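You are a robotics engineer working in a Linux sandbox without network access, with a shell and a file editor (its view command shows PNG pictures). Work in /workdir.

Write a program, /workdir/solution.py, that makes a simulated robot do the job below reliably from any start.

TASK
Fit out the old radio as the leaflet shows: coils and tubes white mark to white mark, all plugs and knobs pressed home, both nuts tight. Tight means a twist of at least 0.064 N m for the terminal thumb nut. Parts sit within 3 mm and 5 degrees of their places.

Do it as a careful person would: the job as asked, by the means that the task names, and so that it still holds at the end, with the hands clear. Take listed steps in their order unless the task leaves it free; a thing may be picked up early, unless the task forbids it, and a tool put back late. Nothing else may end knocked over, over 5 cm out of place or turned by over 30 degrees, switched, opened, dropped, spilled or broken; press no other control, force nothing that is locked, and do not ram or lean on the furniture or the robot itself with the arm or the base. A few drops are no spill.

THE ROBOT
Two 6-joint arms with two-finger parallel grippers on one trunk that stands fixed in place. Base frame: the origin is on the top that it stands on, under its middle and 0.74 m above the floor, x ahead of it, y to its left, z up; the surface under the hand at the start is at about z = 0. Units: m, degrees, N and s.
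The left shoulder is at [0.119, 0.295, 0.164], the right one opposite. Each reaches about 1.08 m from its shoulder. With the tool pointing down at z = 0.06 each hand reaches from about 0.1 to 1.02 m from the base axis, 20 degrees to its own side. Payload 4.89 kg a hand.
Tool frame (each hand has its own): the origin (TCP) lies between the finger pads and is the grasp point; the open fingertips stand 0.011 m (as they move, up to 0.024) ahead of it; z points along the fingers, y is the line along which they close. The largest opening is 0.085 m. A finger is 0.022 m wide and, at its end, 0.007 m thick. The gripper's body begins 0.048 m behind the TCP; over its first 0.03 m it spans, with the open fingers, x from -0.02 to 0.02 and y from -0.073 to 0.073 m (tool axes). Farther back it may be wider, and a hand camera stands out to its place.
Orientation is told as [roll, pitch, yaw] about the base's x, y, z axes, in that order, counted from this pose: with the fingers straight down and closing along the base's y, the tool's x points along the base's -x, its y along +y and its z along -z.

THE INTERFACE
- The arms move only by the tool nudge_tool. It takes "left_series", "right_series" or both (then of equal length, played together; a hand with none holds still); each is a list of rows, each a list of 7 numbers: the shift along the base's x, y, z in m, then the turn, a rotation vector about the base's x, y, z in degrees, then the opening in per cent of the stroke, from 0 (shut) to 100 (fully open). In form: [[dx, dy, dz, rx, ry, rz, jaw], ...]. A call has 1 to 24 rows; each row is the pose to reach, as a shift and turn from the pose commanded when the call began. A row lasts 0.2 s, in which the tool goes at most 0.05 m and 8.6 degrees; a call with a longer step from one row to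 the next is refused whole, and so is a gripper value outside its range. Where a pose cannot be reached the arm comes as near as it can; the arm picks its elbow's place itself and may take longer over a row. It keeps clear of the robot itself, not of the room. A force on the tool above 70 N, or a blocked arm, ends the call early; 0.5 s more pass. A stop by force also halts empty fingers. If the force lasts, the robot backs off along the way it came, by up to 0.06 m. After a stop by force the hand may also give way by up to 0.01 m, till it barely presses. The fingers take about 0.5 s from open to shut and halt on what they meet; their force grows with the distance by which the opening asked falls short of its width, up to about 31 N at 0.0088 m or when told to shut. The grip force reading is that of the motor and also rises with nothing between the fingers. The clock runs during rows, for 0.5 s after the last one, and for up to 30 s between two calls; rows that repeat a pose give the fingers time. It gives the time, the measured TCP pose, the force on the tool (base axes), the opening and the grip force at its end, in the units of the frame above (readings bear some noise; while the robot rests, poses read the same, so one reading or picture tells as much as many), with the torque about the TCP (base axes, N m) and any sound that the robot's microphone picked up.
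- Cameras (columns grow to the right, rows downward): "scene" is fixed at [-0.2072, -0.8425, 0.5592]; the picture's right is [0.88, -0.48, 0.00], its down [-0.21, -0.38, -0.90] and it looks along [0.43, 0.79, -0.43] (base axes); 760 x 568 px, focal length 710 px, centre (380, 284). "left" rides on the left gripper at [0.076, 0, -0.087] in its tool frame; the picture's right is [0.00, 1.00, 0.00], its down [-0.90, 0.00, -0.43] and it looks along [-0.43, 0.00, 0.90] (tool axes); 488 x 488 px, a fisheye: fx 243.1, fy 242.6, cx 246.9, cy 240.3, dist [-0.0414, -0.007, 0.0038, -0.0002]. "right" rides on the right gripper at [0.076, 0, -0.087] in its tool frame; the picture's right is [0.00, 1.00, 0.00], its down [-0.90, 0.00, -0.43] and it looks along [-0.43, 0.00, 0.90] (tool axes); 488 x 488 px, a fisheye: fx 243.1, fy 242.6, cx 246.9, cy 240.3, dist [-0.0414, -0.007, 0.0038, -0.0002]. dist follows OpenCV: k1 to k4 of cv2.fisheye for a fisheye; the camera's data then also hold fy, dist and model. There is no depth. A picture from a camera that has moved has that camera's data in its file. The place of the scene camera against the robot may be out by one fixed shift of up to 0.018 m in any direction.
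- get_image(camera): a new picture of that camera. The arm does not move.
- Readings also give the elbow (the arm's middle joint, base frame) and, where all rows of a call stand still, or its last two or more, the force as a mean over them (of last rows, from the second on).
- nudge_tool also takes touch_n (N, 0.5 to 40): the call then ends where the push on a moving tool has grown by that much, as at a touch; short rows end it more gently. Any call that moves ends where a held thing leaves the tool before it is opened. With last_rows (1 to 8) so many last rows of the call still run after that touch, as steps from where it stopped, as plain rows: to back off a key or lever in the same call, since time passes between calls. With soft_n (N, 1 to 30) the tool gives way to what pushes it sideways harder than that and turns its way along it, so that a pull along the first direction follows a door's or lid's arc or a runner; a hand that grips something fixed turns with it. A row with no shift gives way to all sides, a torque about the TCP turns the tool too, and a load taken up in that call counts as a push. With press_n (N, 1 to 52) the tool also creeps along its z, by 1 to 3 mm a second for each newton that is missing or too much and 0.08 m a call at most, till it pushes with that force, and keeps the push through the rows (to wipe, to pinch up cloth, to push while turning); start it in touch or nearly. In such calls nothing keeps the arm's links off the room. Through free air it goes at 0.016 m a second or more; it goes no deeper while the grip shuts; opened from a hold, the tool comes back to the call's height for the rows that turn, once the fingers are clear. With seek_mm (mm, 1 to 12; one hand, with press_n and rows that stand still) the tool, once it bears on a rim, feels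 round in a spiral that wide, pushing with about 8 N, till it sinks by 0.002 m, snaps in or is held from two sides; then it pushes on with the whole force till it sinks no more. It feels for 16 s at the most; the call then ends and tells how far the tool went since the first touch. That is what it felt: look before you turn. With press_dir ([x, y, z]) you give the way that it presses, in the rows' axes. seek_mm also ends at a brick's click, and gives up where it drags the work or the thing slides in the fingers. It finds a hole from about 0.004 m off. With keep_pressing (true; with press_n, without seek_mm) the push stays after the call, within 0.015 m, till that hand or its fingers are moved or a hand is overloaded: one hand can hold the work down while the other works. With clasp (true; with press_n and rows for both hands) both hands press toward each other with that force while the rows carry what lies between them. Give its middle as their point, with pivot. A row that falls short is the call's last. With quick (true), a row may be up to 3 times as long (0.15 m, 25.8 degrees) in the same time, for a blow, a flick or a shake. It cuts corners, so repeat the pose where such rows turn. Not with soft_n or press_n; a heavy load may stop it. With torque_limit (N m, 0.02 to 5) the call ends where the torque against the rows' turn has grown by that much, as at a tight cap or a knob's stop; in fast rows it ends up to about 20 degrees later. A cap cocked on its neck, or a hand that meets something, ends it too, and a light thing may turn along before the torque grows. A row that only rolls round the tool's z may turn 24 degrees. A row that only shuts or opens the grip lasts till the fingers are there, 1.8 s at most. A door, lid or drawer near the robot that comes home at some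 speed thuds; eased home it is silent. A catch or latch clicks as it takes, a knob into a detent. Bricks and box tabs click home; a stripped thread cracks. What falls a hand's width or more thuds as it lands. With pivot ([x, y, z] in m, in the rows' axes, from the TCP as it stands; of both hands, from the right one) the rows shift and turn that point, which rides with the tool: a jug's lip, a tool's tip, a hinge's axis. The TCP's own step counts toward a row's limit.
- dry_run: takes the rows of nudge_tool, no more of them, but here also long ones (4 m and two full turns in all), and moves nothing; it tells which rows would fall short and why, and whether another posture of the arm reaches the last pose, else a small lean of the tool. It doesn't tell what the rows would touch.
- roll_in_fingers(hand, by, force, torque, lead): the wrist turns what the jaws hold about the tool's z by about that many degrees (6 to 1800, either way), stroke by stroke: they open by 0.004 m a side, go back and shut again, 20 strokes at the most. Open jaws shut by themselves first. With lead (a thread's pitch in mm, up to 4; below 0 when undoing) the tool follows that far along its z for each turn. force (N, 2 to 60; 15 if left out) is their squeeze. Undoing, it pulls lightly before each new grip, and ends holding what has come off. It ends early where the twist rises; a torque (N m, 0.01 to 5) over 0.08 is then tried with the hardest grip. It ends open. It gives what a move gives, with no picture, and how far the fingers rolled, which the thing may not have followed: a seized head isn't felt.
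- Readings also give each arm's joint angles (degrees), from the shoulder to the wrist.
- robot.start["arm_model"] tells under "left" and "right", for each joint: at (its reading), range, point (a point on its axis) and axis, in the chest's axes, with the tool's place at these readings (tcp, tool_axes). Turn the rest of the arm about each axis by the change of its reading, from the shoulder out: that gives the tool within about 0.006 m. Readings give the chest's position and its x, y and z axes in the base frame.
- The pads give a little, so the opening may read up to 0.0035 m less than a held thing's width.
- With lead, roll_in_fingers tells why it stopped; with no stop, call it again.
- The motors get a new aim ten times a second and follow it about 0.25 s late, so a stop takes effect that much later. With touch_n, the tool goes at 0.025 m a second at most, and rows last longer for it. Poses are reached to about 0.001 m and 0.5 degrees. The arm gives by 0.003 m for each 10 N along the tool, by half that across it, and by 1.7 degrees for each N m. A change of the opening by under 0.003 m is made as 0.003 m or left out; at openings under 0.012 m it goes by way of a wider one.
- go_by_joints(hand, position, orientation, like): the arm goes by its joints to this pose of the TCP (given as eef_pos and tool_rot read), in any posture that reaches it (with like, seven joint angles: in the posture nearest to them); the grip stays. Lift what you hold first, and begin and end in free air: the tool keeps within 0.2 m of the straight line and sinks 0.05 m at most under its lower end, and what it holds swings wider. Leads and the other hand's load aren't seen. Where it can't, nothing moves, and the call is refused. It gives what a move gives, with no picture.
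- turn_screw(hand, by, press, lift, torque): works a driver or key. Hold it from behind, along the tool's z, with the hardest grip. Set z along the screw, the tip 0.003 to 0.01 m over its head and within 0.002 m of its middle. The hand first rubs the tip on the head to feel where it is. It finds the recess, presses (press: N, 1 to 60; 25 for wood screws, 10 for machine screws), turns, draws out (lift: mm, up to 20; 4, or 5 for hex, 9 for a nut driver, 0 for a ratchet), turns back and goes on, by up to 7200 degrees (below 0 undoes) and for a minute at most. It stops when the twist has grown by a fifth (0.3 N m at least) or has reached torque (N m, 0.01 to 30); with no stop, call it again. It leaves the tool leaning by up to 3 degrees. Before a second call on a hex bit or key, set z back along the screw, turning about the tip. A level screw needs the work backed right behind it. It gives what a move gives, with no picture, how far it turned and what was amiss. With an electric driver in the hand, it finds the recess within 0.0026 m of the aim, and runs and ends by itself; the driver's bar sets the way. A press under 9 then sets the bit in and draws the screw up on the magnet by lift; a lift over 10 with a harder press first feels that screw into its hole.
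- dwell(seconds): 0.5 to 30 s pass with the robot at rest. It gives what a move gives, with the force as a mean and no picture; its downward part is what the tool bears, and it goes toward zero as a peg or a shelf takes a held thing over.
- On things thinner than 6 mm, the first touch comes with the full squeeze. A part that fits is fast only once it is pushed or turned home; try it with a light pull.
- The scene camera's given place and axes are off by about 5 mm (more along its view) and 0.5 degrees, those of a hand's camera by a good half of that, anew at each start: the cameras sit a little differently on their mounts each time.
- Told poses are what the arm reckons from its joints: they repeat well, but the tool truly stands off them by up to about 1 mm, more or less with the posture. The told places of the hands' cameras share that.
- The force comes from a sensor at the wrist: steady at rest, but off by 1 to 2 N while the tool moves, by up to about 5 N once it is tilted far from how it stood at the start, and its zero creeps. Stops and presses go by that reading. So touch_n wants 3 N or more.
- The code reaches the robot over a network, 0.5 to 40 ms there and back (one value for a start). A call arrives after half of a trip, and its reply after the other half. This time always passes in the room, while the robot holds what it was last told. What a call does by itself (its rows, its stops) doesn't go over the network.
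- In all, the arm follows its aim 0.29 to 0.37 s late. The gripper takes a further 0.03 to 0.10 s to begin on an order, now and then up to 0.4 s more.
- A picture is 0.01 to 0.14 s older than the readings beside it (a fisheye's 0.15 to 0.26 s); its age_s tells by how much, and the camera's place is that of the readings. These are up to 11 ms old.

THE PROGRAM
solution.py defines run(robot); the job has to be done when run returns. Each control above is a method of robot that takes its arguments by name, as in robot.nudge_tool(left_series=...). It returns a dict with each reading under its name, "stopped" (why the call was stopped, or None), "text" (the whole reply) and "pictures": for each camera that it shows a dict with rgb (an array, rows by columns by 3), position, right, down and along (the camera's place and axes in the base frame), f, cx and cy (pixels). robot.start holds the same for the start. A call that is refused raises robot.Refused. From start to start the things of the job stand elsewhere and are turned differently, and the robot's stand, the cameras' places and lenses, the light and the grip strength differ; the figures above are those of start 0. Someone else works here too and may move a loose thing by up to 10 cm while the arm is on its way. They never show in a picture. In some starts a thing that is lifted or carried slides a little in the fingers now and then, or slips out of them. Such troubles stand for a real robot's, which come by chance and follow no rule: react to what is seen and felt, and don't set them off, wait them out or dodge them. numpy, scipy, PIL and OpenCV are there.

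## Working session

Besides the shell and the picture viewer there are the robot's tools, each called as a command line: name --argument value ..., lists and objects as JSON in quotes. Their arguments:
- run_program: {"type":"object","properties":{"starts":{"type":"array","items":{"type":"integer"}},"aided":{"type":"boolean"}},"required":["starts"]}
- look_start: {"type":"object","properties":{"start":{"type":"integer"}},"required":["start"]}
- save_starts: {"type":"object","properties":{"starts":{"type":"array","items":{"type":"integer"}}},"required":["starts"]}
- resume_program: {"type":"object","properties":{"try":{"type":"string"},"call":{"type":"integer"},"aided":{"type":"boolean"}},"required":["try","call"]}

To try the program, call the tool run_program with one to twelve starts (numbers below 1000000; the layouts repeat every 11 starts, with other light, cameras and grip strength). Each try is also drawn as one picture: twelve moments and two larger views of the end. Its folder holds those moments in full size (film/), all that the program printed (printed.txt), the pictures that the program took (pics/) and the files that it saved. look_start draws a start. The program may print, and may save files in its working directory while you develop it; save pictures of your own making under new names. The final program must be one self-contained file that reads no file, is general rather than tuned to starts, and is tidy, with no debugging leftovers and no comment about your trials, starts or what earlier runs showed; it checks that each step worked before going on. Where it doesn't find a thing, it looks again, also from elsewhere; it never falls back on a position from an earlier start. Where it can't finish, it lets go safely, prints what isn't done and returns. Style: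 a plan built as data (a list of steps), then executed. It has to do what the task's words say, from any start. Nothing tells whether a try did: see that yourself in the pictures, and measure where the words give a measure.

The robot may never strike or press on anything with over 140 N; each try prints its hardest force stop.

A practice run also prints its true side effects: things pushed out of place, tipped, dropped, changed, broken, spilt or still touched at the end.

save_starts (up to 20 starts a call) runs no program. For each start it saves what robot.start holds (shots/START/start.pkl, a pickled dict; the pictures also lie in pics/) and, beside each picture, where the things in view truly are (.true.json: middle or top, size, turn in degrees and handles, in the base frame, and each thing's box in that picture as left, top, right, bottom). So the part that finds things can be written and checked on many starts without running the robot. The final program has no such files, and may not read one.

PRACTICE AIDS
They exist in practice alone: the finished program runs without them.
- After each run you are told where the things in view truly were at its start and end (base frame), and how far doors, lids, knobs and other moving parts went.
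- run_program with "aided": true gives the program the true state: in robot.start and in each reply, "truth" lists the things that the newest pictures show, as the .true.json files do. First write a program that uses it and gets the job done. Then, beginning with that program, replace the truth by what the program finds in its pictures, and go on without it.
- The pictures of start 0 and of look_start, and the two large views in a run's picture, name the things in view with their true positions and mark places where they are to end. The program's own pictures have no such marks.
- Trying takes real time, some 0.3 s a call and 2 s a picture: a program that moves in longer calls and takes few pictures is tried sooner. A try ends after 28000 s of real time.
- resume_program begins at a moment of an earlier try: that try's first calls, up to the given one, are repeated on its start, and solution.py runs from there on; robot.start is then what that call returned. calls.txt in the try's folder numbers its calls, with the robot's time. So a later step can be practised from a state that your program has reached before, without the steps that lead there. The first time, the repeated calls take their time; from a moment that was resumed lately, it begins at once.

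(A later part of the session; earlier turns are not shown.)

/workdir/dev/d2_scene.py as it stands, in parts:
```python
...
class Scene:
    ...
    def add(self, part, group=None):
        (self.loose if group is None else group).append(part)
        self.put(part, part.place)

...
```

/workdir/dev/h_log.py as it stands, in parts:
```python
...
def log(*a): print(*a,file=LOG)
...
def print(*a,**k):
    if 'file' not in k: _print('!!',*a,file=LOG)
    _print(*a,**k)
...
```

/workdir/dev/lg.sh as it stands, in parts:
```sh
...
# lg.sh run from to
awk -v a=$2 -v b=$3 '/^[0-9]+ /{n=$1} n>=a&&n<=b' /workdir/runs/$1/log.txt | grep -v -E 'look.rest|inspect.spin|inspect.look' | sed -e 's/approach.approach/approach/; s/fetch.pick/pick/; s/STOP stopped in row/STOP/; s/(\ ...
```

run_program --starts '[55,56,57,58]' --aided true

```text
start 55: the program ran to its end; ended at 1486 s after 829 calls; force stops 0; side effects: none; picture: runs/018_start55/film.png
truly, at the start (base frame, m): breadboard radio middle [0.221, -0.039, 0.033], turned 79.0 degrees; green radio coil middle [0.504, 0.275, 0.017], turned 39.0 degrees; red radio coil middle [0.44, -0.008, 0.017], turned -123.0 degrees; detector tube middle [0.116, 0.274, 0.017], turned 111.0 degrees; amplifier tube middle [0.468, 0.184, 0.017], turned -69.0 degrees; amplifier tube middle [0.433, 0.099, 0.017], turned 117.0 degrees; amplifier tube middle [0.241, 0.393, 0.017], turned 129.0 degrees; tuning dial middle [0.306, -0.38, 0.013], turned 61.0 degrees; tuning dial middle [0.424, -0.431, 0.013], turned -55.0 degrees; filament knob middle [0.437, -0.177, 0.013], turned 166.0 degrees; terminal thumb nut middle [0.375, -0.221, 0.006], turned 6.0 degrees; terminal thumb nut middle [0.407, -0.282, 0.006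], turned 79.0 degrees; leaflet middle [0.622, -0.04, 0.133], turned -90.0 degrees; tube holder middle [0.333, 0.255, 0.01], turned -90.0 degrees
truly, at the end (base frame, m): breadboard radio middle [0.221, -0.039, 0.033], turned 79.0 degrees; green radio coil middle [0.143, -0.166, 0.068], turned 79.0 degrees; red radio coil middle [0.164, -0.056, 0.068], turned 79.0 degrees; detector tube middle [0.175, -0.001, 0.081], turned 79.0 degrees; amplifier tube middle [0.153, -0.112, 0.081], turned 79.0 degrees; amplifier tube middle [0.186, 0.053, 0.081], turned 79.0 degrees; amplifier tube middle [0.197, 0.108, 0.081], turned 79.0 degrees; tuning dial middle [0.254, -0.088, 0.066], turned 64.0 degrees; tuning dial middle [0.237, -0.173, 0.066], turned -42.0 degrees; filament knob middle [0.274, -0.009, 0.054], turned 168.0 degrees; terminal thumb nut middle [0.287, 0.05, 0.043], turned 42.0 degrees; terminal thumb nut middle [0.297, 0.099, 0.043], turned 100.0 degrees; leaflet middle [0.622, -0.04, 0.133], turned -90.0 degrees; tube holder middle [0.333, 0.255, 0.01], turned -90.0 degrees
green coil in socket 1: DROP at [ 0.33 -0.04  0.24]
The green coil has slipped out of the right hand.
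red coil in socket 3: DROP at [0.33 0.04 0.24]
The red coil has slipped out of the left hand.
detector tube in socket 4: DROP at [0.33 0.05 0.25]
The detector tube has slipped out of the left hand.
amplifier tube in socket 2: it does not go on its seat
tuning dial on shaft 1: DROP at [ 0.3  -0.38  0.06]
The tuning dial has slipped out of the right hand.
tuning dial on shaft 1: the fingers did not get it
filament knob on shaft 3: DROP at [ 0.37 -0.08  0.11]
The filament knob has slipped out of the right hand.
wall 2929 sim 1486.1 calls 829

start 56: the program ran to its end; ended at 1359 s after 731 calls; force stops 0; side effects: none; picture: runs/018_start56/film.png
truly, at the start (base frame, m): breadboard radio middle [0.312, -0.053, 0.033], turned -12.0 degrees; green radio coil middle [0.48, 0.266, 0.017], turned -160.0 degrees; red radio coil middle [0.206, 0.153, 0.017], turned 2.0 degrees; detector tube middle [0.271, 0.119, 0.017], turned -141.0 degrees; amplifier tube middle [0.103, 0.152, 0.017], turned 108.0 degrees; amplifier tube middle [0.234, 0.38, 0.017], turned -99.0 degrees; amplifier tube middle [0.463, 0.158, 0.017], turned 16.0 degrees; tuning dial middle [0.363, -0.371, 0.013], turned 99.0 degrees; tuning dial middle [0.219, -0.39, 0.013], turned -104.0 degrees; filament knob middle [0.314, -0.238, 0.013], turned 50.0 degrees; terminal thumb nut middle [0.164, -0.263, 0.006], turned 89.0 degrees; terminal thumb nut middle [0.2, -0.204, 0.006], turned -170.0 degrees; leaflet middle [0.628, -0.081, 0.133], turned -91.0 degrees; tube holder middle [0.333, 0.255, 0.01], turned -90.0 degrees
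truly, at the end (base frame, m): breadboard radio middle [0.312, -0.053, 0.033], turned -12.0 degrees; green radio coil middle [0.187, 0.028, 0.068], turned -12.0 degrees; red radio coil middle [0.296, 0.004, 0.068], turned -12.0 degrees; detector tube middle [0.351, -0.008, 0.081], turned -12.0 degrees; amplifier tube middle [0.46, -0.032, 0.081], turned -12.0 degrees; amplifier tube middle [0.406, -0.02, 0.081], turned -12.0 degrees; amplifier tube middle [0.241, 0.016, 0.081], turned -12.0 degrees; tuning dial middle [0.178, -0.067, 0.066], turned 105.0 degrees; tuning dial middle [0.263, -0.085, 0.066], turned -132.0 degrees; filament knob middle [0.342, -0.106, 0.054], turned 54.0 degrees; terminal thumb nut middle [0.449, -0.131, 0.043], turned 91.0 degrees; terminal thumb nut middle [0.4, -0.121, 0.043], turned 73.0 degrees; leaflet middle [0.628, -0.081, 0.133], turned -91.0 degrees; tube holder middle [0.333, 0.255, 0.01], turned -90.0 degrees
green coil in socket 1: DROP at [ 0.33 -0.04  0.24]
The green coil has slipped out of the right hand.
red coil in socket 3: DROP at [ 0.33 -0.04  0.24]
The red coil has slipped out of the right hand.
amplifier tube in socket 6: DROP at [ 0.33 -0.05  0.24]
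The amplifier tube has slipped out of the right hand.
tuning dial on shaft 2: the right hand fell short of its aim
filament knob on shaft 3: it is no longer where it was seen
wall 2626 sim 1359.3 calls 731

start 57: the program ran to its end; ended at 3967 s after 2299 calls; force stops 0; side effects: none; picture: runs/018_start57/film.png
truly, at the start (base frame, m): breadboard radio middle [0.216, -0.018, 0.033], turned 89.0 degrees; green radio coil middle [0.43, 0.388, 0.017], turned -41.0 degrees; red radio coil middle [0.409, 0.235, 0.017], turned 58.0 degrees; detector tube middle [0.208, 0.453, 0.017], turned 176.0 degrees; amplifier tube middle [0.079, 0.272, 0.017], turned 101.0 degrees; amplifier tube middle [0.382, 0.115, 0.017], turned -17.0 degrees; amplifier tube middle [0.312, 0.42, 0.017], turned -57.0 degrees; tuning dial middle [0.052, -0.223, 0.013], turned 142.0 degrees; tuning dial middle [0.482, -0.28, 0.013], turned 139.0 degrees; filament knob middle [0.362, -0.079, 0.013], turned -78.0 degrees; terminal thumb nut middle [0.426, -0.122, 0.006], turned 148.0 degrees; terminal thumb nut middle [0.14, -0.275, 0.006], turned 175.0 degrees; leaflet middle [0.583, 0.009, 0.133], turned -89.0 degrees; tube holder middle [0.283, 0.305, 0.01], turned -90.0 degrees
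truly, at the end (base frame, m): breadboard radio middle [0.216, -0.017, 0.033], turned 89.0 degrees; green radio coil middle [0.162, -0.156, 0.068], turned 89.0 degrees; red radio coil middle [0.163, -0.045, 0.068], turned 89.0 degrees; detector tube middle [0.165, 0.011, 0.081], turned 89.0 degrees; amplifier tube middle [0.166, 0.124, 0.081], turned 89.0 degrees; amplifier tube middle [0.163, -0.101, 0.081], turned 89.0 degrees; amplifier tube middle [0.165, 0.068, 0.081], turned 89.0 degrees; tuning dial middle [0.256, -0.146, 0.066], turned 137.0 degrees; tuning dial middle [0.382, -0.169, 0.013], turned -3.0 degrees; filament knob middle [0.263, 0.022, 0.054], turned -75.0 degrees; terminal thumb nut middle [0.265, 0.082, 0.043], turned 141.0 degrees; terminal thumb nut middle [0.266, 0.132, 0.043], turned -70.0 degrees; leaflet middle [0.583, 0.009, 0.133], turned -89.0 degrees; tube holder middle [0.283, 0.305, 0.01], turned -90.0 degrees
green coil in socket 1: DROP at [ 0.33 -0.04  0.24]
The green coil has slipped out of the right hand.
detector tube in socket 4: DROP at [ 0.33 -0.05  0.25]
The detector tube has slipped out of the right hand.
amplifier tube in socket 5: DROP at [0.38 0.37 0.1 ]
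The amplifier tube has slipped out of the left hand.
amplifier tube in socket 6: DROP at [0.33 0.05 0.25]
The amplifier tube has slipped out of the left hand.
amplifier tube in socket 6: it does not go on its seat
tuning dial on shaft 1: DROP at [ 0.27 -0.15  0.14]
The tuning dial has slipped out of the right hand.
tuning dial on shaft 1: it is no longer where it was seen
tuning dial on shaft 2: it was not found
tuning dial on shaft 2: it was not found
tuning dial on shaft 2: it was not found
tuning dial on shaft 2: it was not found
tuning dial on shaft 2: it was not found
tuning dial on shaft 2: it was not found
tuning dial on shaft 2: it was not found
tuning dial on shaft 2: it was not found
tuning dial on shaft 2: it was not found
tuning dial on shaft 2: it was not found
GAVE UP tuning dial on shaft 2
thumb nut on terminal 1: DROP at [ 0.44 -0.12  0.05]
The thumb nut has slipped out of the right hand.
thumb nut on terminal 2: the left hand has lost its hold
The thumb nut has slipped out of the left hand.
thumb nut on terminal 2: DROP at [ 0.13 -0.29  0.05]
The thumb nut has slipped out of the left hand.
thumb nut on terminal 2: the fingers did not get it
thumb nut on terminal 2: its thread does not catch, so it is turned over
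thumb nut on terminal 2: the fingers did not get it
thumb nut on terminal 2: it is no longer where it was seen
thumb nut on terminal 2: its thread does not catch, so it is turned over
thumb nut on terminal 2: it is no longer where it was seen
thumb nut on terminal 2: the fingers did not get it
wall 7208 sim 3967.4 calls 2299

start 58: the program ran to its end; ended at 1687 s after 878 calls; force stops 0; side effects: none; picture: runs/018_start58/film.png
truly, at the start (base frame, m): breadboard radio middle [0.4, -0.011, 0.033], turned 84.0 degrees; green radio coil middle [0.243, 0.133, 0.017], turned -141.0 degrees; red radio coil middle [0.166, 0.138, 0.017], turned 85.0 degrees; detector tube middle [0.492, 0.244, 0.017], turned 149.0 degrees; amplifier tube middle [0.303, 0.38, 0.017], turned -102.0 degrees; amplifier tube middle [0.473, 0.382, 0.017], turned 94.0 degrees; amplifier tube middle [0.172, 0.273, 0.017], turned 20.0 degrees; tuning dial middle [0.184, -0.025, 0.013], turned -80.0 degrees; tuning dial middle [0.232, -0.352, 0.013], turned 158.0 degrees; filament knob middle [0.505, -0.375, 0.013], turned 30.0 degrees; terminal thumb nut middle [0.36, -0.298, 0.006], turned -128.0 degrees; leaflet middle [0.631, -0.053, 0.133], turned -90.0 degrees; tube holder middle [0.333, 0.255, 0.01], turned -90.0 degrees
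truly, at the end (base frame, m): breadboard radio middle [0.4, -0.011, 0.033], turned 84.0 degrees; green radio coil middle [0.334, -0.145, 0.068], turned 84.0 degrees; red radio coil middle [0.292, -0.023, 0.017], turned 168.0 degrees; detector tube middle [0.351, 0.021, 0.081], turned 84.0 degrees; amplifier tube middle [0.356, 0.078, 0.081], turned 84.0 degrees; amplifier tube middle [0.34, -0.09, 0.081], turned 84.0 degrees; amplifier tube middle [0.361, 0.133, 0.081], turned 84.0 degrees; tuning dial middle [0.429, -0.142, 0.066], turned -93.0 degrees; tuning dial middle [0.437, -0.057, 0.066], turned 158.0 degrees; filament knob middle [0.449, 0.024, 0.054], turned 24.0 degrees; terminal thumb nut middle [0.457, 0.084, 0.043], turned -133.0 degrees; terminal thumb nut middle [0.462, 0.134, 0.043], turned 93.0 degrees; leaflet middle [0.631, -0.053, 0.133], turned -90.0 degrees
red coil in socket 3: DROP at [ 0.33 -0.04  0.24]
The red coil has slipped out of the right hand.
red coil in socket 3: the fingers did not get it
red coil in socket 3: it cannot be reached
red coil in socket 3: it cannot be reached
red coil in socket 3: it cannot be reached
red coil in socket 3: it cannot be reached
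red coil in socket 3: it cannot be reached
red coil in socket 3: it cannot be reached
red coil in socket 3: it cannot be reached
red coil in socket 3: it cannot be reached
GAVE UP red coil in socket 3
amplifier tube in socket 2: DROP at [0.44 0.21 0.13]
The amplifier tube has slipped out of the left hand.
amplifier tube in socket 5: DROP at [0.35 0.34 0.1 ]
The amplifier tube has slipped out of the left hand.
amplifier tube in socket 6: DROP at [ 0.33 -0.05  0.25]
The amplifier tube has slipped out of the right hand.
tuning dial on shaft 1: DROP at [ 0.21 -0.06  0.14]
The tuning dial has slipped out of the left hand.
tuning dial on shaft 2: DROP at [ 0.23 -0.35  0.1 ]
The tuning dial has slipped out of the left hand.
thumb nut on terminal 2: DROP at [ 0.08 -0.25  0.1 ]
The thumb nut has slipped out of the right hand.
thumb nut on terminal 2: the fingers did not get it
wall 3084 sim 1686.7 calls 878
```

```bash
cd /workdir; grep -n -E '^=====|^!!|judge .*examine|grasp ' runs/018_start57/log.txt | awk '/tuning dial on shaft 1 wall/{p=1} p' | cut -c1-220 | head -70
```

```text
906:===== tuning dial on shaft 1 wall 1860
907:   grasp tuning dial right direct at [480.4, -279.6, 12.3] tilt 0 w 33.7 spare 0.016
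920:!! tuning dial on shaft 1: DROP at [ 0.27 -0.15  0.14]
921:!! The tuning dial has slipped out of the right hand.
944:   judge .find_fallen.examine.<genexpr> tuning dial 0.68 [381.7, -168.6, 13.8] tilt 179 truth [([382.0, -169.0, 13.0], 180)]
945:   judge .find_fallen.examine.<genexpr> tuning dial 0.68 [381.7, -168.5, 13.9] tilt 179 truth [([382.0, -169.0, 13.0], 180)]
946:   judge .find_fallen.examine.<genexpr> tuning dial 0.68 [381.8, -168.5, 14.0] tilt 179 truth [([382.0, -169.0, 13.0], 180)]
984:   judge .find_fallen.examine.<genexpr> tuning dial 0.70 [381.8, -168.5, 13.8] tilt 179 truth [([382.0, -169.0, 13.0], 180)]
985:   judge .find_fallen.examine.<genexpr> tuning dial 0.71 [381.8, -168.5, 13.8] tilt 179 truth [([382.0, -169.0, 13.0], 180)]
986:   judge .find_fallen.examine.<genexpr> tuning dial 0.70 [381.8, -168.5, 13.8] tilt 179 truth [([382.0, -169.0, 13.0], 180)]
1029:   judge .find_fallen.examine.<genexpr> tuning dial 0.68 [381.7, -168.6, 13.8] tilt 179 truth [([382.0, -169.0, 13.0], 180)]
1030:   judge .find_fallen.examine.<genexpr> tuning dial 0.68 [381.7, -168.6, 13.8] tilt 179 truth [([382.0, -169.0, 13.0], 180)]
1031:   judge .find_fallen.examine.<genexpr> tuning dial 0.67 [381.7, -168.6, 13.8] tilt 179 truth [([382.0, -169.0, 13.0], 180)]
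1032:   grasp tuning dial left direct at [53.1, -223.4, 12.3] tilt 0 w 33.7 spare 0.016
1039:!! tuning dial on shaft 1: it is no longer where it was seen
1067:   judge .find_fallen.examine.<genexpr> tuning dial 0.11 [399.3, -167.2, 15.5] tilt 17 truth [([382.0, -169.0, 13.0], 180)]
1077:   judge .find_fallen.examine.<genexpr> tuning dial 0.21 [367.0, -163.7, 18.2] tilt 147 truth [([382.0, -169.0, 13.0], 180)]
1078:   judge .find_fallen.examine.<genexpr> tuning dial 0.13 [363.9, -166.7, 21.2] tilt 147 truth [([382.0, -169.0, 13.0], 180)]
1079:   judge .find_fallen.examine.<genexpr> tuning dial 0.24 [364.2, -178.0, 37.0] tilt 60 truth []
1080:   judge .find_fallen.examine.<genexpr> tuning dial 0.26 [361.1, -169.0, 36.4] tilt 64 truth []
1090:   judge .find_fallen.examine.<genexpr> tuning dial 0.88 [52.2, -223.0, 12.3] tilt 0 truth [([52.0, -223.0, 13.0], 0)]
1091:   judge .find_fallen.examine.<genexpr> tuning dial 0.88 [52.2, -223.0, 12.4] tilt 0 truth [([52.0, -223.0, 13.0], 0)]
1130:   judge .find_fallen.examine.<genexpr> tuning dial 0.70 [381.7, -168.5, 13.8] tilt 179 truth [([382.0, -169.0, 13.0], 180)]
1131:   judge .find_fallen.examine.<genexpr> tuning dial 0.70 [381.7, -168.5, 13.8] tilt 179 truth [([382.0, -169.0, 13.0], 180)]
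1132:   judge .find_fallen.examine.<genexpr> tuning dial -0.61 [381.9, -168.5, 35.3] tilt 1 truth []
1175:   judge .find_fallen.examine.<genexpr> tuning dial 0.69 [381.7, -168.6, 13.9] tilt 179 truth [([382.0, -169.0, 13.0], 180)]
1176:   judge .find_fallen.examine.<genexpr> tuning dial 0.70 [381.7, -168.5, 13.9] tilt 179 truth [([382.0, -169.0, 13.0], 180)]
1177:   judge .find_fallen.examine.<genexpr> tuning dial 0.70 [381.7, -168.5, 13.9] tilt 179 truth [([382.0, -169.0, 13.0], 180)]
1178:   grasp tuning dial left direct at [52.8, -223.2, 12.3] tilt 0 w 33.7 spare 0.016
1206:===== tuning dial on shaft 2 wall 2574
1243:   judge .find_fallen.examine.<genexpr> tuning dial 0.68 [381.6, -168.6, 13.5] tilt 179 truth [([382.0, -169.0, 13.0], 180)]
1286:   judge .find_fallen.examine.<genexpr> tuning dial 0.69 [381.6, -168.6, 13.7] tilt 179 truth [([382.0, -169.0, 13.0], 180)]
1287:   judge .find_fallen.examine.<genexpr> tuning dial 0.69 [381.6, -168.6, 13.7] tilt 179 truth [([382.0, -169.0, 13.0], 180)]
1288:   judge .find_fallen.examine.<genexpr> tuning dial 0.70 [381.6, -168.6, 13.8] tilt 179 truth [([382.0, -169.0, 13.0], 180)]
1289:!! tuning dial on shaft 2: it was not found
1326:   judge .find_fallen.examine.<genexpr> tuning dial 0.69 [381.7, -168.6, 13.9] tilt 179 truth [([382.0, -169.0, 13.0], 180)]
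1327:   judge .find_fallen.examine.<genexpr> tuning dial -0.63 [381.9, -168.6, 35.4] tilt 1 truth []
1370:   judge .find_fallen.examine.<genexpr> tuning dial 0.65 [381.7, -168.4, 14.0] tilt 180 truth [([382.0, -169.0, 13.0], 180)]
1371:   judge .find_fallen.examine.<genexpr> tuning dial 0.66 [381.7, -168.4, 13.9] tilt 179 truth [([382.0, -169.0, 13.0], 180)]
1372:   judge .find_fallen.examine.<genexpr> tuning dial 0.66 [381.7, -168.4, 13.9] tilt 179 truth [([382.0, -169.0, 13.0], 180)]
1373:!! tuning dial on shaft 2: it was not found
1412:   judge .find_fallen.examine.<genexpr> tuning dial 0.64 [381.8, -168.6, 13.8] tilt 179 truth [([382.0, -169.0, 13.0], 180)]
1413:   judge .find_fallen.examine.<genexpr> tuning dial 0.64 [381.8, -168.6, 13.8] tilt 179 truth [([382.0, -169.0, 13.0], 180)]
1414:   judge .find_fallen.examine.<genexpr> tuning dial 0.64 [381.7, -168.6, 13.8] tilt 179 truth [([382.0, -169.0, 13.0], 180)]
1415:   judge .find_fallen.examine.<genexpr> tuning dial -0.64 [382.1, -168.5, 35.3] tilt 1 truth []
1458:   judge .find_fallen.examine.<genexpr> tuning dial 0.69 [381.8, -168.5, 13.8] tilt 180 truth [([382.0, -169.0, 13.0], 180)]
1459:   judge .find_fallen.examine.<genexpr> tuning dial 0.69 [381.8, -168.5, 13.7] tilt 179 truth [([382.0, -169.0, 13.0], 180)]
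1460:   judge .find_fallen.examine.<genexpr> tuning dial 0.69 [381.8, -168.5, 13.7] tilt 179 truth [([382.0, -169.0, 13.0], 180)]
1461:!! tuning dial on shaft 2: it was not found
1497:   judge .find_fallen.examine.<genexpr> tuning dial 0.69 [381.6, -168.7, 13.6] tilt 179 truth [([382.0, -169.0, 13.0], 180)]
1540:   judge .find_fallen.examine.<genexpr> tuning dial 0.70 [381.8, -168.6, 13.6] tilt 179 truth [([382.0, -169.0, 13.0], 180)]
1541:   judge .find_fallen.examine.<genexpr> tuning dial 0.70 [381.8, -168.6, 13.6] tilt 179 truth [([382.0, -169.0, 13.0], 180)]
1542:   judge .find_fallen.examine.<genexpr> tuning dial 0.70 [381.8, -168.6, 13.5] tilt 179 truth [([382.0, -169.0, 13.0], 180)]
1543:!! tuning dial on shaft 2: it was not found
1582:   judge .find_fallen.examine.<genexpr> tuning dial 0.70 [381.8, -168.5, 13.9] tilt 179 truth [([382.0, -169.0, 13.0], 180)]
1583:   judge .find_fallen.examine.<genexpr> tuning dial 0.70 [381.8, -168.5, 13.9] tilt 179 truth [([382.0, -169.0, 13.0], 180)]
1584:   judge .find_fallen.examine.<genexpr> tuning dial 0.70 [381.8, -168.5, 13.9] tilt 179 truth [([382.0, -169.0, 13.0], 180)]
1585:   judge .find_fallen.examine.<genexpr> tuning dial -0.63 [382.0, -168.4, 35.5] tilt 0 truth []
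1629:   judge .find_fallen.examine.<genexpr> tuning dial 0.63 [381.9, -168.6, 13.9] tilt 180 truth [([382.0, -169.0, 13.0], 180)]
1630:   judge .find_fallen.examine.<genexpr> tuning dial 0.63 [381.9, -168.6, 13.9] tilt 180 truth [([382.0, -169.0, 13.0], 180)]
1631:   judge .find_fallen.examine.<genexpr> tuning dial 0.63 [381.9, -168.6, 13.9] tilt 180 truth [([382.0, -169.0, 13.0], 180)]
1632:   judge .find_fallen.examine.<genexpr> tuning dial 0.63 [381.8, -168.6, 13.8] tilt 179 truth [([382.0, -169.0, 13.0], 180)]
1633:!! tuning dial on shaft 2: it was not found
1671:   judge .find_fallen.examine.<genexpr> tuning dial 0.62 [381.9, -168.8, 13.2] tilt 179 truth [([382.0, -169.0, 13.0], 180)]
1672:   judge .find_fallen.examine.<genexpr> tuning dial 0.62 [381.9, -168.8, 13.2] tilt 179 truth [([382.0, -169.0, 13.0], 180)]
1673:   judge .find_fallen.examine.<genexpr> tuning dial -0.61 [381.8, -168.4, 34.7] tilt 1 truth []
1717:   judge .find_fallen.examine.<genexpr> tuning dial 0.71 [381.8, -168.6, 13.9] tilt 179 truth [([382.0, -169.0, 13.0], 180)]
1718:   judge .find_fallen.examine.<genexpr> tuning dial 0.71 [381.8, -168.6, 13.9] tilt 179 truth [([382.0, -169.0, 13.0], 180)]
1719:   judge .find_fallen.examine.<genexpr> tuning dial 0.71 [381.8, -168.6, 13.9] tilt 179 truth [([382.0, -169.0, 13.0], 180)]
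1720:   judge .find_fallen.examine.<genexpr> tuning dial 0.71 [381.7, -168.6, 13.9] tilt 179 truth [([382.0, -169.0, 13.0], 180)]
```

```bash
cd /workdir; grep -n -E '^=====|^!!|judge .*examine|grasp ' runs/018_start58/log.txt | awk '/red coil in socket 3 wall/{p=1} p' | cut -c1-220 | head -30
```

```text
178:===== red coil in socket 3 wall 293
179:   grasp red coil left direct at [172.7, 136.2, 16.7] tilt 2 w 31.5 spare 0.016
213:!! red coil in socket 3: DROP at [ 0.33 -0.04  0.24]
214:!! The red coil has slipped out of the right hand.
262:   judge .find_fallen.examine.<genexpr> red coil 1.21 [290.6, -34.1, 17.0] tilt 88 truth [([292.0, -27.0, 17.0], 88)]
263:   judge .find_fallen.examine.<genexpr> red coil 1.21 [290.6, -34.1, 17.0] tilt 89 truth [([292.0, -27.0, 17.0], 88)]
264:   judge .find_fallen.examine.<genexpr> red coil 0.87 [293.4, -33.3, 27.6] tilt 81 truth [([292.0, -27.0, 17.0], 88)]
265:   judge .find_fallen.examine.<genexpr> red coil 0.79 [288.0, -47.9, 17.3] tilt 91 truth []
266:   judge .find_fallen.examine.<genexpr> red coil 0.72 [295.2, -30.4, 34.8] tilt 127 truth [([292.0, -27.0, 17.0], 88)]
267:   judge .find_fallen.examine.<genexpr> red coil 0.37 [289.5, -48.3, 13.9] tilt 81 truth []
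268:   judge .find_fallen.examine.<genexpr> red coil 0.77 [291.8, -35.4, 24.2] tilt 109 truth [([292.0, -27.0, 17.0], 88)]
271:   grasp red coil right INDIRECT at [290.5, -34.1, 16.9] tilt 15 w 36.0 spare 0.016
281:!! red coil in socket 3: the fingers did not get it
322:   judge .find_fallen.examine.<genexpr> red coil 1.19 [290.7, -34.1, 16.9] tilt 88 truth [([292.0, -27.0, 17.0], 88)]
323:   judge .find_fallen.examine.<genexpr> red coil 1.18 [290.7, -34.1, 16.8] tilt 88 truth [([292.0, -27.0, 17.0], 88)]
324:   judge .find_fallen.examine.<genexpr> red coil 1.19 [290.7, -34.1, 16.9] tilt 89 truth [([292.0, -27.0, 17.0], 88)]
325:   judge .find_fallen.examine.<genexpr> red coil 0.74 [296.8, -32.2, 37.7] tilt 74 truth []
326:   judge .find_fallen.examine.<genexpr> red coil 0.78 [288.1, -47.8, 17.2] tilt 91 truth []
327:   judge .find_fallen.examine.<genexpr> red coil 0.65 [294.6, -34.8, 36.4] tilt 131 truth []
328:   judge .find_fallen.examine.<genexpr> red coil 0.55 [296.1, -43.6, 37.5] tilt 72 truth []
331:!! red coil in socket 3: it cannot be reached
332:!! red coil in socket 3: it cannot be reached
333:!! red coil in socket 3: it cannot be reached
334:!! red coil in socket 3: it cannot be reached
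335:!! red coil in socket 3: it cannot be reached
336:!! red coil in socket 3: it cannot be reached
337:!! red coil in socket 3: it cannot be reached
338:!! red coil in socket 3: it cannot be reached
339:!! GAVE UP red coil in socket 3
342:===== detector tube in socket 4 wall 561
```

```bash
cd /workdir; python3 - <<'E'
import re,glob
for run in sorted(glob.glob('runs/018_*')):
    best=None; seen=set()
    for l in list(open(run+'/log.txt'))+['']:
        m=re.match(r'   judge \S*examine\S* (.*?) (-?\d\.\d\d) (\[.*?\]) tilt (\d+) truth (.*)',l)
        if m:
            if best is None or float(m[2])>best[0]: best=(float(m[2]),m[1],m[3],m[4],m[5])
        elif best:
            key=(best[1],best[4],round(best[0],1))
            if key not in seen: print(run[-2:],*best)
            seen.add(key); best=None
E
```

```text
55 0.91 green coil [501.7, -49.5, 17.2] 88 [([504.0, -43.0, 17.0], 88)]
55 1.14 red coil [433.1, -60.7, 16.8] 88 [([428.0, -56.0, 17.0], 88)]
55 1.01 detector tube [357.3, 73.0, 18.7] 86 [([358.0, 66.0, 17.0], 88)]
55 1.01 tuning dial [304.8, -379.2, 12.9] 0 [([305.0, -379.0, 13.0], 0)]
55 0.95 tuning dial [460.4, -354.2, 12.8] 0 [([460.0, -354.0, 13.0], 0)]
55 1.08 filament knob [392.9, -110.2, 12.6] 1 [([393.0, -110.0, 13.0], 0)]
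56 1.02 green coil [319.1, -46.6, 48.6] 76 [([319.0, -53.0, 47.0], 76)]
56 1.22 red coil [411.0, 105.0, 16.9] 88 [([412.0, 112.0, 17.0], 88)]
56 1.04 amplifier tube [284.5, -228.4, 19.3] 85 [([282.0, -234.0, 17.0], 87)]
56 1.15 filament knob [321.9, -244.2, 12.7] 0 [([322.0, -244.0, 13.0], 0)]
57 1.02 green coil [366.2, -33.5, 17.0] 88 [([359.0, -32.0, 17.0], 88)]
57 0.95 detector tube [386.2, -130.7, 18.3] 86 [([387.0, -125.0, 17.0], 87)]
57 0.96 amplifier tube [387.2, 399.6, 17.9] 85 [([393.0, 399.0, 17.0], 87)]
57 0.88 amplifier tube [338.7, 100.2, 18.2] 86 [([338.0, 94.0, 17.0], 87)]
57 0.68 tuning dial [381.7, -168.6, 13.8] 179 [([382.0, -169.0, 13.0], 180)]
57 0.11 tuning dial [399.3, -167.2, 15.5] 17 [([382.0, -169.0, 13.0], 180)]
57 0.26 tuning dial [361.1, -169.0, 36.4] 64 []
57 0.88 tuning dial [52.2, -223.0, 12.3] 0 [([52.0, -223.0, 13.0], 0)]
57 0.64 tuning dial [381.8, -168.6, 13.8] 179 [([382.0, -169.0, 13.0], 180)]
57 1.09 thumb nut [440.9, -121.6, 6.4] 11 [([440.0, -122.0, 6.0], 0)]
57 0.26 thumb nut [303.7, 169.0, 6.5] 1 []
57 0.25 thumb nut [237.4, -169.5, 66.2] 48 []
57 0.94 thumb nut [128.9, -288.9, 8.9] 89 [([129.0, -289.0, 8.0], 90)]
57 1.14 thumb nut [200.5, -299.3, 5.3] 0 [([200.0, -299.0, 6.0], 180)]
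57 1.15 thumb nut [409.5, 120.5, 5.7] 1 []
57 0.56 thumb nut [229.3, 271.9, 28.3] 27 []
57 0.4 thumb nut [286.8, 273.6, 24.0] 25 []
57 0.48 thumb nut [342.3, 270.3, 24.8] 15 []
57 0.75 thumb nut [404.9, 158.0, 7.0] 60 [([405.0, 158.0, 8.0], 90)]
57 0.85 thumb nut [404.1, 120.0, 7.1] 62 [([403.0, 120.0, 8.0], 90)]
57 1.06 thumb nut [386.2, 450.4, 4.7] 3 [([386.0, 450.0, 6.0], 0)]
57 1.12 thumb nut [324.9, 484.0, 5.2] 3 [([325.0, 484.0, 6.0], 0)]
58 1.21 red coil [290.6, -34.1, 17.0] 88 [([292.0, -27.0, 17.0], 88)]
58 1.06 amplifier tube [480.2, 234.7, 17.9] 86 [([476.0, 239.0, 17.0], 87)]
58 1.07 amplifier tube [485.4, 534.9, 18.6] 85 [([490.0, 530.0, 17.0], 87)]
58 0.8 amplifier tube [272.2, -106.9, 23.8] 108 [([275.0, -102.0, 26.0], 107)]
58 1.16 tuning dial [186.5, -34.6, 12.2] 0 [([186.0, -35.0, 13.0], 0)]
58 1.18 tuning dial [230.1, -347.2, 11.9] 0 [([230.0, -347.0, 13.0], 0)]
58 0.15 thumb nut [418.6, 330.3, 5.2] 7 []
58 0.26 thumb nut [259.3, 323.4, 8.8] 5 []
58 0.0 thumb nut [130.2, -407.6, 9.0] 82 []
58 1.02 thumb nut [84.0, -223.4, 8.2] 89 [([84.0, -224.0, 8.0], 90)]
58 1.09 thumb nut [200.3, -207.8, 5.3] 1 [([200.0, -208.0, 6.0], 0)]
```

```bash
cd /workdir; for s in 55 56 57 58; do grep -B7 -E '^!!.*(did not get|fell short|no longer where)' runs/018_start$s/log.txt | grep -v -E 'look.rest|IMG|settle' | cut -c1-260 | sed -e 's/approach.approach/approach/; s/fetch.pick/pick/; s/STOP stopped in row/STOP/; s/(\(left\|right\) hand)//; s/the force on the tool changed by as much as was asked.*/touch/'; done
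```

```text
668 pick.feel r t=951.4 [423.6, -430.6, 33.0] [-0.4, -0.2, 0.0] F [1.5, -1.0, 0.7] g 50.0 0.0 {'touch_n': 6}   
669 pick.shut.grip.rest r t=953.0 [423.6, -430.6, 33.0] [-0.4, -0.2, 0.0] F [1.7, -0.8, 0.4] g 0.0 25.6    
670 pick.shut.grip.rest r t=954.6 [423.6, -430.6, 33.0] [-0.4, -0.2, 0.0] F [1.7, -1.1, 0.6] g 49.7 0.2    
671 pick.glide r t=956.0 [424.0, -430.7, 97.8] [-0.4, -0.2, 0.0] F [0.2, -0.2, -0.3] g 49.7 0.0    
!! tuning dial on shaft 1: the fingers did not get it
   fit pick.approach.confirm.fit_resting sup 0.57 d [-0.8, 0.4, -0.1] [0.0, 0.0, 0.0] cam 
601 pick.feel r t=834.7 [232.4, -397.3, 71.0] [-0.4, -14.9, 150.1] F [-0.6, -0.6, 0.6] g 50.0 0.0 {'touch_n': 6}   right hand out of reach, approached as far as the arm can: row 3 (row 3: the arm would meet the robot's body; short by 0.007 m and 0.0 degr
!! tuning dial on shaft 2: the right hand fell short of its aim
--
637 fit.push.withdraw.glide l t=891.9 [261.8, -83.2, 149.2] [0.0, 0.3, -27.2] F [-0.2, -0.5, 0.3] g 43.2 0.1    
===== filament knob on shaft 3 wall 1772
   grasp filament knob right direct at [314.4, -238.0, 12.4] tilt 0 w 24.0 spare 0.016
638 pick.approach.travel.drive r t=895.5 [314.8, -237.3, 97.7] [0.3, 0.1, -135.1] F [-0.5, 0.0, -0.1] g 40.0 0.0    
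   fit pick.approach.confirm.fit_resting sup 0.14 d [1.7, -1.3, -0.0] [0.0, 0.0, 0.0] cam 
!! filament knob on shaft 3: it is no longer where it was seen
   grasp tuning dial left direct at [53.1, -223.4, 12.3] tilt 0 w 33.7 spare 0.016
767 pick.approach.travel.make_way.drive r t=1125.4 [-66.5, -117.0, 630.2] [-0.1, 0.3, 78.8] F [-0.3, -0.3, -0.1] g 85.1 0.1    
768 pick.approach.travel.make_way.drive r t=1127.5 [-182.6, -145.3, 389.7] [-0.3, 0.4, 100.1] F [-0.3, -0.2, 0.2] g 85.1 0.1    
769 pick.approach.travel.drive l t=1131.9 [52.7, -223.4, 98.0] [-0.1, -0.3, 90.4] F [-0.1, 0.0, 0.7] g 50.4 0.0    
   fit pick.approach.confirm.fit_resting sup 0.46 d [-1.3, -0.2, -0.0] [0.0, 0.0, 0.0] cam 
!! tuning dial on shaft 1: it is no longer where it was seen
--
1846 pick.feel l t=3172.7 [127.5, -290.6, 25.6] [-0.2, -0.2, -149.9] F [-0.7, 1.3, 1.1] g 33.6 0.1 {'touch_n': 6}   
1847 pick.shut.grip.rest l t=3174.2 [127.4, -290.7, 25.6] [-0.5, 0.2, -149.9] F [0.0, 1.6, 1.8] g 11.2 39.1    
1848 pick.shut.grip.rest l t=3175.6 [127.4, -290.7, 25.6] [-0.5, 0.2, -149.9] F [0.0, 1.6, 1.4] g 34.4 0.1    
1849 pick.glide l t=3177.0 [127.4, -290.1, 90.4] [-0.5, 0.2, -149.9] F [-0.7, 1.4, 1.3] g 34.4 0.2    
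!! thumb nut on terminal 2: the fingers did not get it
--
2034 pick.feel l t=3473.4 [410.7, 159.1, 25.0] [0.0, -0.1, 15.0] F [-1.0, 1.8, 1.0] g 34.4 0.1 {'touch_n': 6}   
2035 pick.shut.grip.rest l t=3475.0 [410.7, 159.1, 25.0] [0.0, -0.1, 15.0] F [-0.5, 2.1, 1.0] g 11.2 38.8    
2036 pick.shut.grip.rest l t=3476.5 [410.7, 159.1, 25.0] [0.0, -0.1, 15.0] F [-0.5, 2.3, 1.2] g 34.4 0.0    
2037 pick.glide l t=3477.9 [410.5, 159.0, 90.6] [0.0, -0.2, 15.0] F [-0.6, 2.3, 0.7] g 34.4 0.0    
!! thumb nut on terminal 2: the fingers did not get it
--
   grasp thumb nut left direct at [408.6, 160.1, 5.4] tilt 0 w 18.0 spare 0.016
2100 pick.approach.travel.drive l t=3550.8 [408.2, 159.8, 90.7] [0.2, -0.2, -44.8] F [-0.7, 1.6, 1.6] g 34.4 0.1    
   fit pick.approach.confirm.fit_resting sup 0.23 d [1.3, -1.7, 0.0] [0.0, 0.0, 0.0] cam 
!! thumb nut on terminal 2: it is no longer where it was seen
--
2225 lay_down.let_go.grip.rest l t=3720.8 [395.9, 450.0, 21.7] [-0.7, 60.5, -0.5] F [-1.7, 1.1, 1.1] g 32.8 0.0    
2226 lay_down.glide l t=3722.2 [395.6, 450.3, 86.8] [-0.3, 59.8, -0.1] F [-2.3, 1.4, 0.7] g 32.8 0.1    
   grasp thumb nut left direct at [380.0, 450.0, 5.4] tilt 0 w 18.0 spare 0.016
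2227 pick.approach.travel.drive l t=3725.4 [380.2, 450.2, 90.8] [-0.3, -0.3, 0.2] F [-1.3, 1.7, 0.8] g 32.8 0.0    
   fit pick.approach.confirm.fit_resting sup 0.29 d [2.4, 0.1, 0.0] [0.0, 0.0, 0.0] cam 
!! thumb nut on terminal 2: it is no longer where it was seen
--
2254 pick.feel l t=3756.7 [385.7, 450.7, 24.7] [-0.1, 0.0, 60.0] F [-0.7, 1.8, 2.0] g 33.9 0.0 {'touch_n': 6}   
2255 pick.shut.grip.rest l t=3758.2 [385.7, 450.7, 24.8] [-0.1, 0.0, 60.0] F [-0.9, 1.7, 2.2] g 0.0 29.7    
2256 pick.shut.grip.rest l t=3759.6 [385.7, 450.7, 24.7] [-0.1, 0.0, 60.0] F [-0.7, 2.1, 2.1] g 33.9 0.0    
2257 pick.glide l t=3761.0 [385.3, 450.7, 90.4] [-0.1, -0.1, 60.0] F [-0.9, 2.4, 0.9] g 33.9 0.0    
!! thumb nut on terminal 2: the fingers did not get it
   fit pick.approach.confirm.fit_resting sup 0.75 d [0.0, -0.1, -0.1] [0.0, -0.1, 0.0] cam 
166 pick.feel r t=256.9 [280.2, -64.4, 37.4] [15.2, -1.5, -100.5] F [-0.8, 0.3, 1.1] g 52.4 0.1 {'touch_n': 6} STOP 9 : touch
167 pick.glide r t=258.5 [264.7, -60.8, 96.0] [14.7, -1.6, -100.9] F [-0.1, 0.7, -0.6] g 52.4 0.0    
!! red coil in socket 3: the fingers did not get it
--
798 pick.feel l t=1397.8 [83.9, -223.8, 26.2] [-0.2, 0.1, 14.8] F [-0.3, 0.1, -0.2] g 34.0 0.0 {'touch_n': 6}   
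799 pick.shut.grip.rest l t=1399.3 [85.0, -223.4, 26.2] [-0.2, 0.1, 14.8] F [-0.3, -0.3, 0.3] g 11.2 31.8    
800 pick.shut.grip.rest l t=1400.9 [85.0, -223.4, 26.2] [-0.2, 0.1, 14.8] F [-0.4, 0.0, -0.1] g 33.5 0.1    
801 pick.glide l t=1402.4 [84.9, -223.6, 90.8] [-0.3, 0.1, 14.8] F [-0.3, -0.4, -0.5] g 33.5 0.1    
!! thumb nut on terminal 2: the fingers did not get it
```

```bash
cd /workdir; for s in 55 57; do grep -B22 -E '^!!.*(does not go)' runs/018_start$s/log.txt | grep -v -E 'look.rest|IMG|settle|sink.press [lr]' | cut -c1-230 | sed -e 's/approach.approach/approach/; s/fetch.pick/pick/; s/STOP stopped in row/STOP/; s/(\(left\|right\) hand)//; s/the force on the tool changed by as much as was asked.*/touch/'; done; cat dev/pushes.py; python3 dev/pushes.py 018
```

```text
   fit inspect.<genexpr>.fitted sup 0.60 d [0.1, 0.0, -0.1] [-0.0, -0.2, 0.8] cam [-0.01, 0.31, -0.65, -0.02, -0.01, 0.02]
   fit inspect.<genexpr>.fitted sup 0.61 d [-3.3, -0.3, 1.0] [0.9, 0.7, 0.7] cam [2.33, -0.21, -0.05, -0.0, 0.03, 0.0]
   hold right amplifier tube fit [-1.9, -0.3, 63.8] axis [0.002, 0.044, -0.999] x -76.7
454 fit.travel.drive r t=661.9 [156.4, -112.8, 160.6] [2.4, -0.2, 92.1] F [0.5, -2.3, 0.6] g 35.3 30.6    
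   fit fit.refit_radio sup 0.68 d [0.2, 0.3, -0.2] [0.0, 0.0, -0.1] cam 
   fit fit.check_grip.refit sup 0.61 d [3.4, 4.5, 0.1] [4.1, -1.6, -0.0] cam 
   home tool [157.2, -112.1, 104.5]
460 fit.push.feel r t=666.5 [157.7, -112.2, 123.9] [6.8, 4.0, 92.3] F [1.1, -1.3, 1.8] g 35.3 30.5 {'touch_n': 5} STOP 2 : touch
461 fit.push.sink.press.rest r t=669.5 [157.8, -111.9, 123.8] [6.9, 3.8, 92.3] F [0.0, -2.5, 25.9] g 35.3 31.1 {'press_n': 28.0, 'press_dir': [0, 0, -1], 'soft_n': 2}   
463 fit.push.press.rest r t=678.8 [157.8, -111.5, 116.8] [6.9, 4.3, 94.2] F [1.9, -0.9, 1.7] g 35.3 30.8 {'press_n': 9, 'press_dir': [0, 0, -1], 'seek_mm': 3} STOP 12 : it sank and bears again, or is hel
464 fit.push.press r t=680.4 [158.1, -111.5, 117.9] [6.9, 4.3, 94.2] F [1.7, -0.6, 0.2] g 35.3 30.7    
465 fit.push.sink.press.rest r t=683.4 [158.6, -110.2, 115.9] [7.1, 4.3, 94.1] F [0.7, -2.5, 26.2] g 35.3 31.2 {'press_n': 28.0, 'press_dir': [0, 0, -1], 'soft_n': 2}   
467 fit.push.sink.press.rest r t=687.2 [159.7, -110.9, 115.5] [8.0, 3.8, 94.1] F [1.4, -3.1, 27.3] g 35.3 30.8 {'press_n': 28.0, 'press_dir': [0, 0, -1], 'soft_n': 2}   
469 fit.glide r t=690.5 [157.5, -112.1, 154.8] [8.1, 4.1, 94.1] F [1.3, -1.7, -0.2] g 35.3 31.0    
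!! amplifier tube in socket 2: it does not go on its seat
607 fit.travel.drive r t=847.3 [166.6, 123.0, 160.3] [-0.2, 0.1, 91.2] F [-0.4, 0.0, 0.6] g 36.0 38.8    
   fit fit.refit_radio sup 0.72 d [0.2, 0.2, -0.1] [-0.0, -0.0, -0.1] cam 
   fit fit.check_grip.refit sup 0.57 d [-0.3, -2.3, 1.8] [-0.6, 0.0, -0.0] cam 
   home tool [166.7, 123.1, 105.7]
613 fit.push.feel r t=852.9 [167.1, 123.9, 119.6] [-0.3, 0.0, 90.8] F [-0.2, 0.0, 0.8] g 36.0 38.7 {'touch_n': 5} STOP 7 : touch
614 fit.push.sink.press.rest r t=855.9 [167.6, 125.9, 118.8] [-0.2, -0.2, 92.2] F [-0.1, 1.9, 26.0] g 36.0 39.1 {'press_n': 28.0, 'press_dir': [0, 0, -1], 'soft_n': 2}   
616 fit.push.press.rest r t=873.6 [167.8, 125.3, 118.8] [0.6, 0.2, 91.1] F [-3.9, 1.6, 7.2] g 36.0 38.9 {'press_n': 9, 'press_dir': [0, 0, -1], 'seek_mm': 3}   the right tool went since the first touch: [0.0011, 0.0012, -0.0004]
617 fit.push.press r t=874.4 [167.7, 125.2, 118.8] [0.6, 0.2, 91.7] F [-2.6, 0.7, 5.0] g 36.0 39.2    
618 fit.push.sink.press.rest r t=877.5 [169.6, 126.0, 113.6] [1.2, -0.1, 93.7] F [-0.7, 0.5, 21.1] g 36.0 39.0 {'press_n': 28.0, 'press_dir': [0, 0, -1], 'soft_n': 2}   
620 fit.push.sink.press.rest r t=881.4 [169.8, 126.5, 111.7] [1.2, -0.4, 95.3] F [-0.9, -1.1, 27.8] g 36.0 39.0 {'press_n': 28.0, 'press_dir': [0, 0, -1], 'soft_n': 2}   
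622 fit.push.sink.press.rest r t=885.2 [170.0, 125.7, 110.7] [1.3, -0.5, 95.4] F [-0.1, 0.6, 27.3] g 36.0 39.0 {'press_n': 28.0, 'press_dir': [0, 0, -1], 'soft_n': 2}   
624 fit.push.held_down r t=887.9 [169.3, 124.2, 113.5] [1.1, 0.0, 95.4] F [3.2, 1.2, -0.4] g 36.0 39.2 {'touch_n': 5}   
625 fit.glide r t=889.6 [168.2, 123.6, 154.0] [1.6, 0.1, 95.4] F [-0.4, 0.3, -0.5] g 36.0 38.4    
!! amplifier tube in socket 6: it does not go on its seat
import re,sys,glob,numpy as np
for d in sorted(glob.glob(f'/workdir/runs/{sys.argv[1]}_*')):
    step=''; out=[]
    for l in open(d+'/log.txt'):
        if l.startswith('====='): step=l.split()[1][:3]+l.split()[-3]
        if l.startswith('!!') and ':' in l: out.append('!')
        m=re.search(r'home tool \[(.*)\]',l)
        if m: home=np.array(eval(m.group(1)))
        m=re.match(r'(\d+) (\S+) ([lr]) t=\S+ (\[.*?\]) (\[.*?\]) F (\[.*?\]) g (\S+) (\S+)',l)
        if not m: continue
        tag=m.group(2); sn=' snap' in l
        if re.search(r'(push|set_on)\.feel$',tag):
            p=np.array(eval(m.group(4)))-home; out.append(f'| {step} {p[2]:.1f}'+'S'*sn)
        elif re.search(r'(push|set_on)\.(sink\.)?press\.rest$',tag):
            p=np.array(eval(m.group(4)))-home; out.append(f'{"k" if "seek" in l else ">"}{p[2]:.1f}'+'S'*sn)
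        elif 'held_down' in tag and 'touch_n' in l: out.append('held' if 'STOP' in l else 'free')
        elif 'press_home.sink.press.rest' in tag: out.append('TOP'+'S'*sn)
        elif tag.endswith('.roll'): out.append(re.search(r'rolled: (\S+)',l).group(1)[:-2]+'T'*('rose to' in l))
    print(d[-3:],*out)
t55 ! | gre1 14.9 >12.7 >10.1 >9.0 k1.4 >-4.7S ! | red3 10.6 >-0.3S ! | det4 14.4 >12.4 >2.1S | amp2 19.4 >19.3 k12.3 >11.4 >11.0 ! | amp2 16.0 >15.0 k5.1 >0.3S | amp5 11.8 >0.6S | amp6 11.3 >0.7S ! ! | tun1 10.4 k1.3 >-5.0S | tun2 1.5 >-5.0S ! | fil3 9.6 k1.0 >-3.0S | thu1 5.2 720 720 720 1T 1T | thu2 4.6 720 720 672T 1T
t56 ! free | gre1 8.1 >-0.1S ! | red3 8.5 >0.1S | det4 12.0 >-0.2S | amp2 10.5 >0.7S | amp5 10.1 >0.3S ! | amp6 9.8 >0.1S | tun1 0.7 >-3.4S ! | tun2 1.3 >0.5S ! | fil3 1.4 >-4.0S | thu1 7.9 >4.5 720 720 720 131T 0T | thu2 5.4 720 720 691T 1T
t57 ! | gre1 13.6 >2.2S | red3 13.2 >0.7S ! | det4 12.0 >0.6S | amp2 13.4 >2.1S ! | amp5 13.5 >2.0S ! | amp6 13.9 >13.1 k13.1 >7.9 >6.0 >5.0 free ! | amp6 12.3 >0.8S ! ! | tun1 0.8 >-4.1S ! ! ! ! ! ! ! ! ! ! | fil3 10.4 k1.1 >-0.8S ! | thu1 4.6 720 720 710T 1T ! ! ! free | thu2 -0.6 ! free ! ! | thu2 8.6 >8.2 k-1.8 ! free ! ! | thu2 5.2 720 720 668T 1T
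t58 | gre1 14.2 >0.1S ! ! ! ! ! ! ! ! ! ! | det4 7.9 >0.0S ! | amp2 12.1 >0.3S ! | amp5 7.6 >0.0S ! free | amp6 9.9 >0.2S ! | tun1 0.2 >-1.3S ! | tun2 0.8 >-2.1S | fil3 0.8 >-3.7S | thu1 5.0 720 720 681T 0T ! ! free | thu2 4.6 720 720 671T 0T
```

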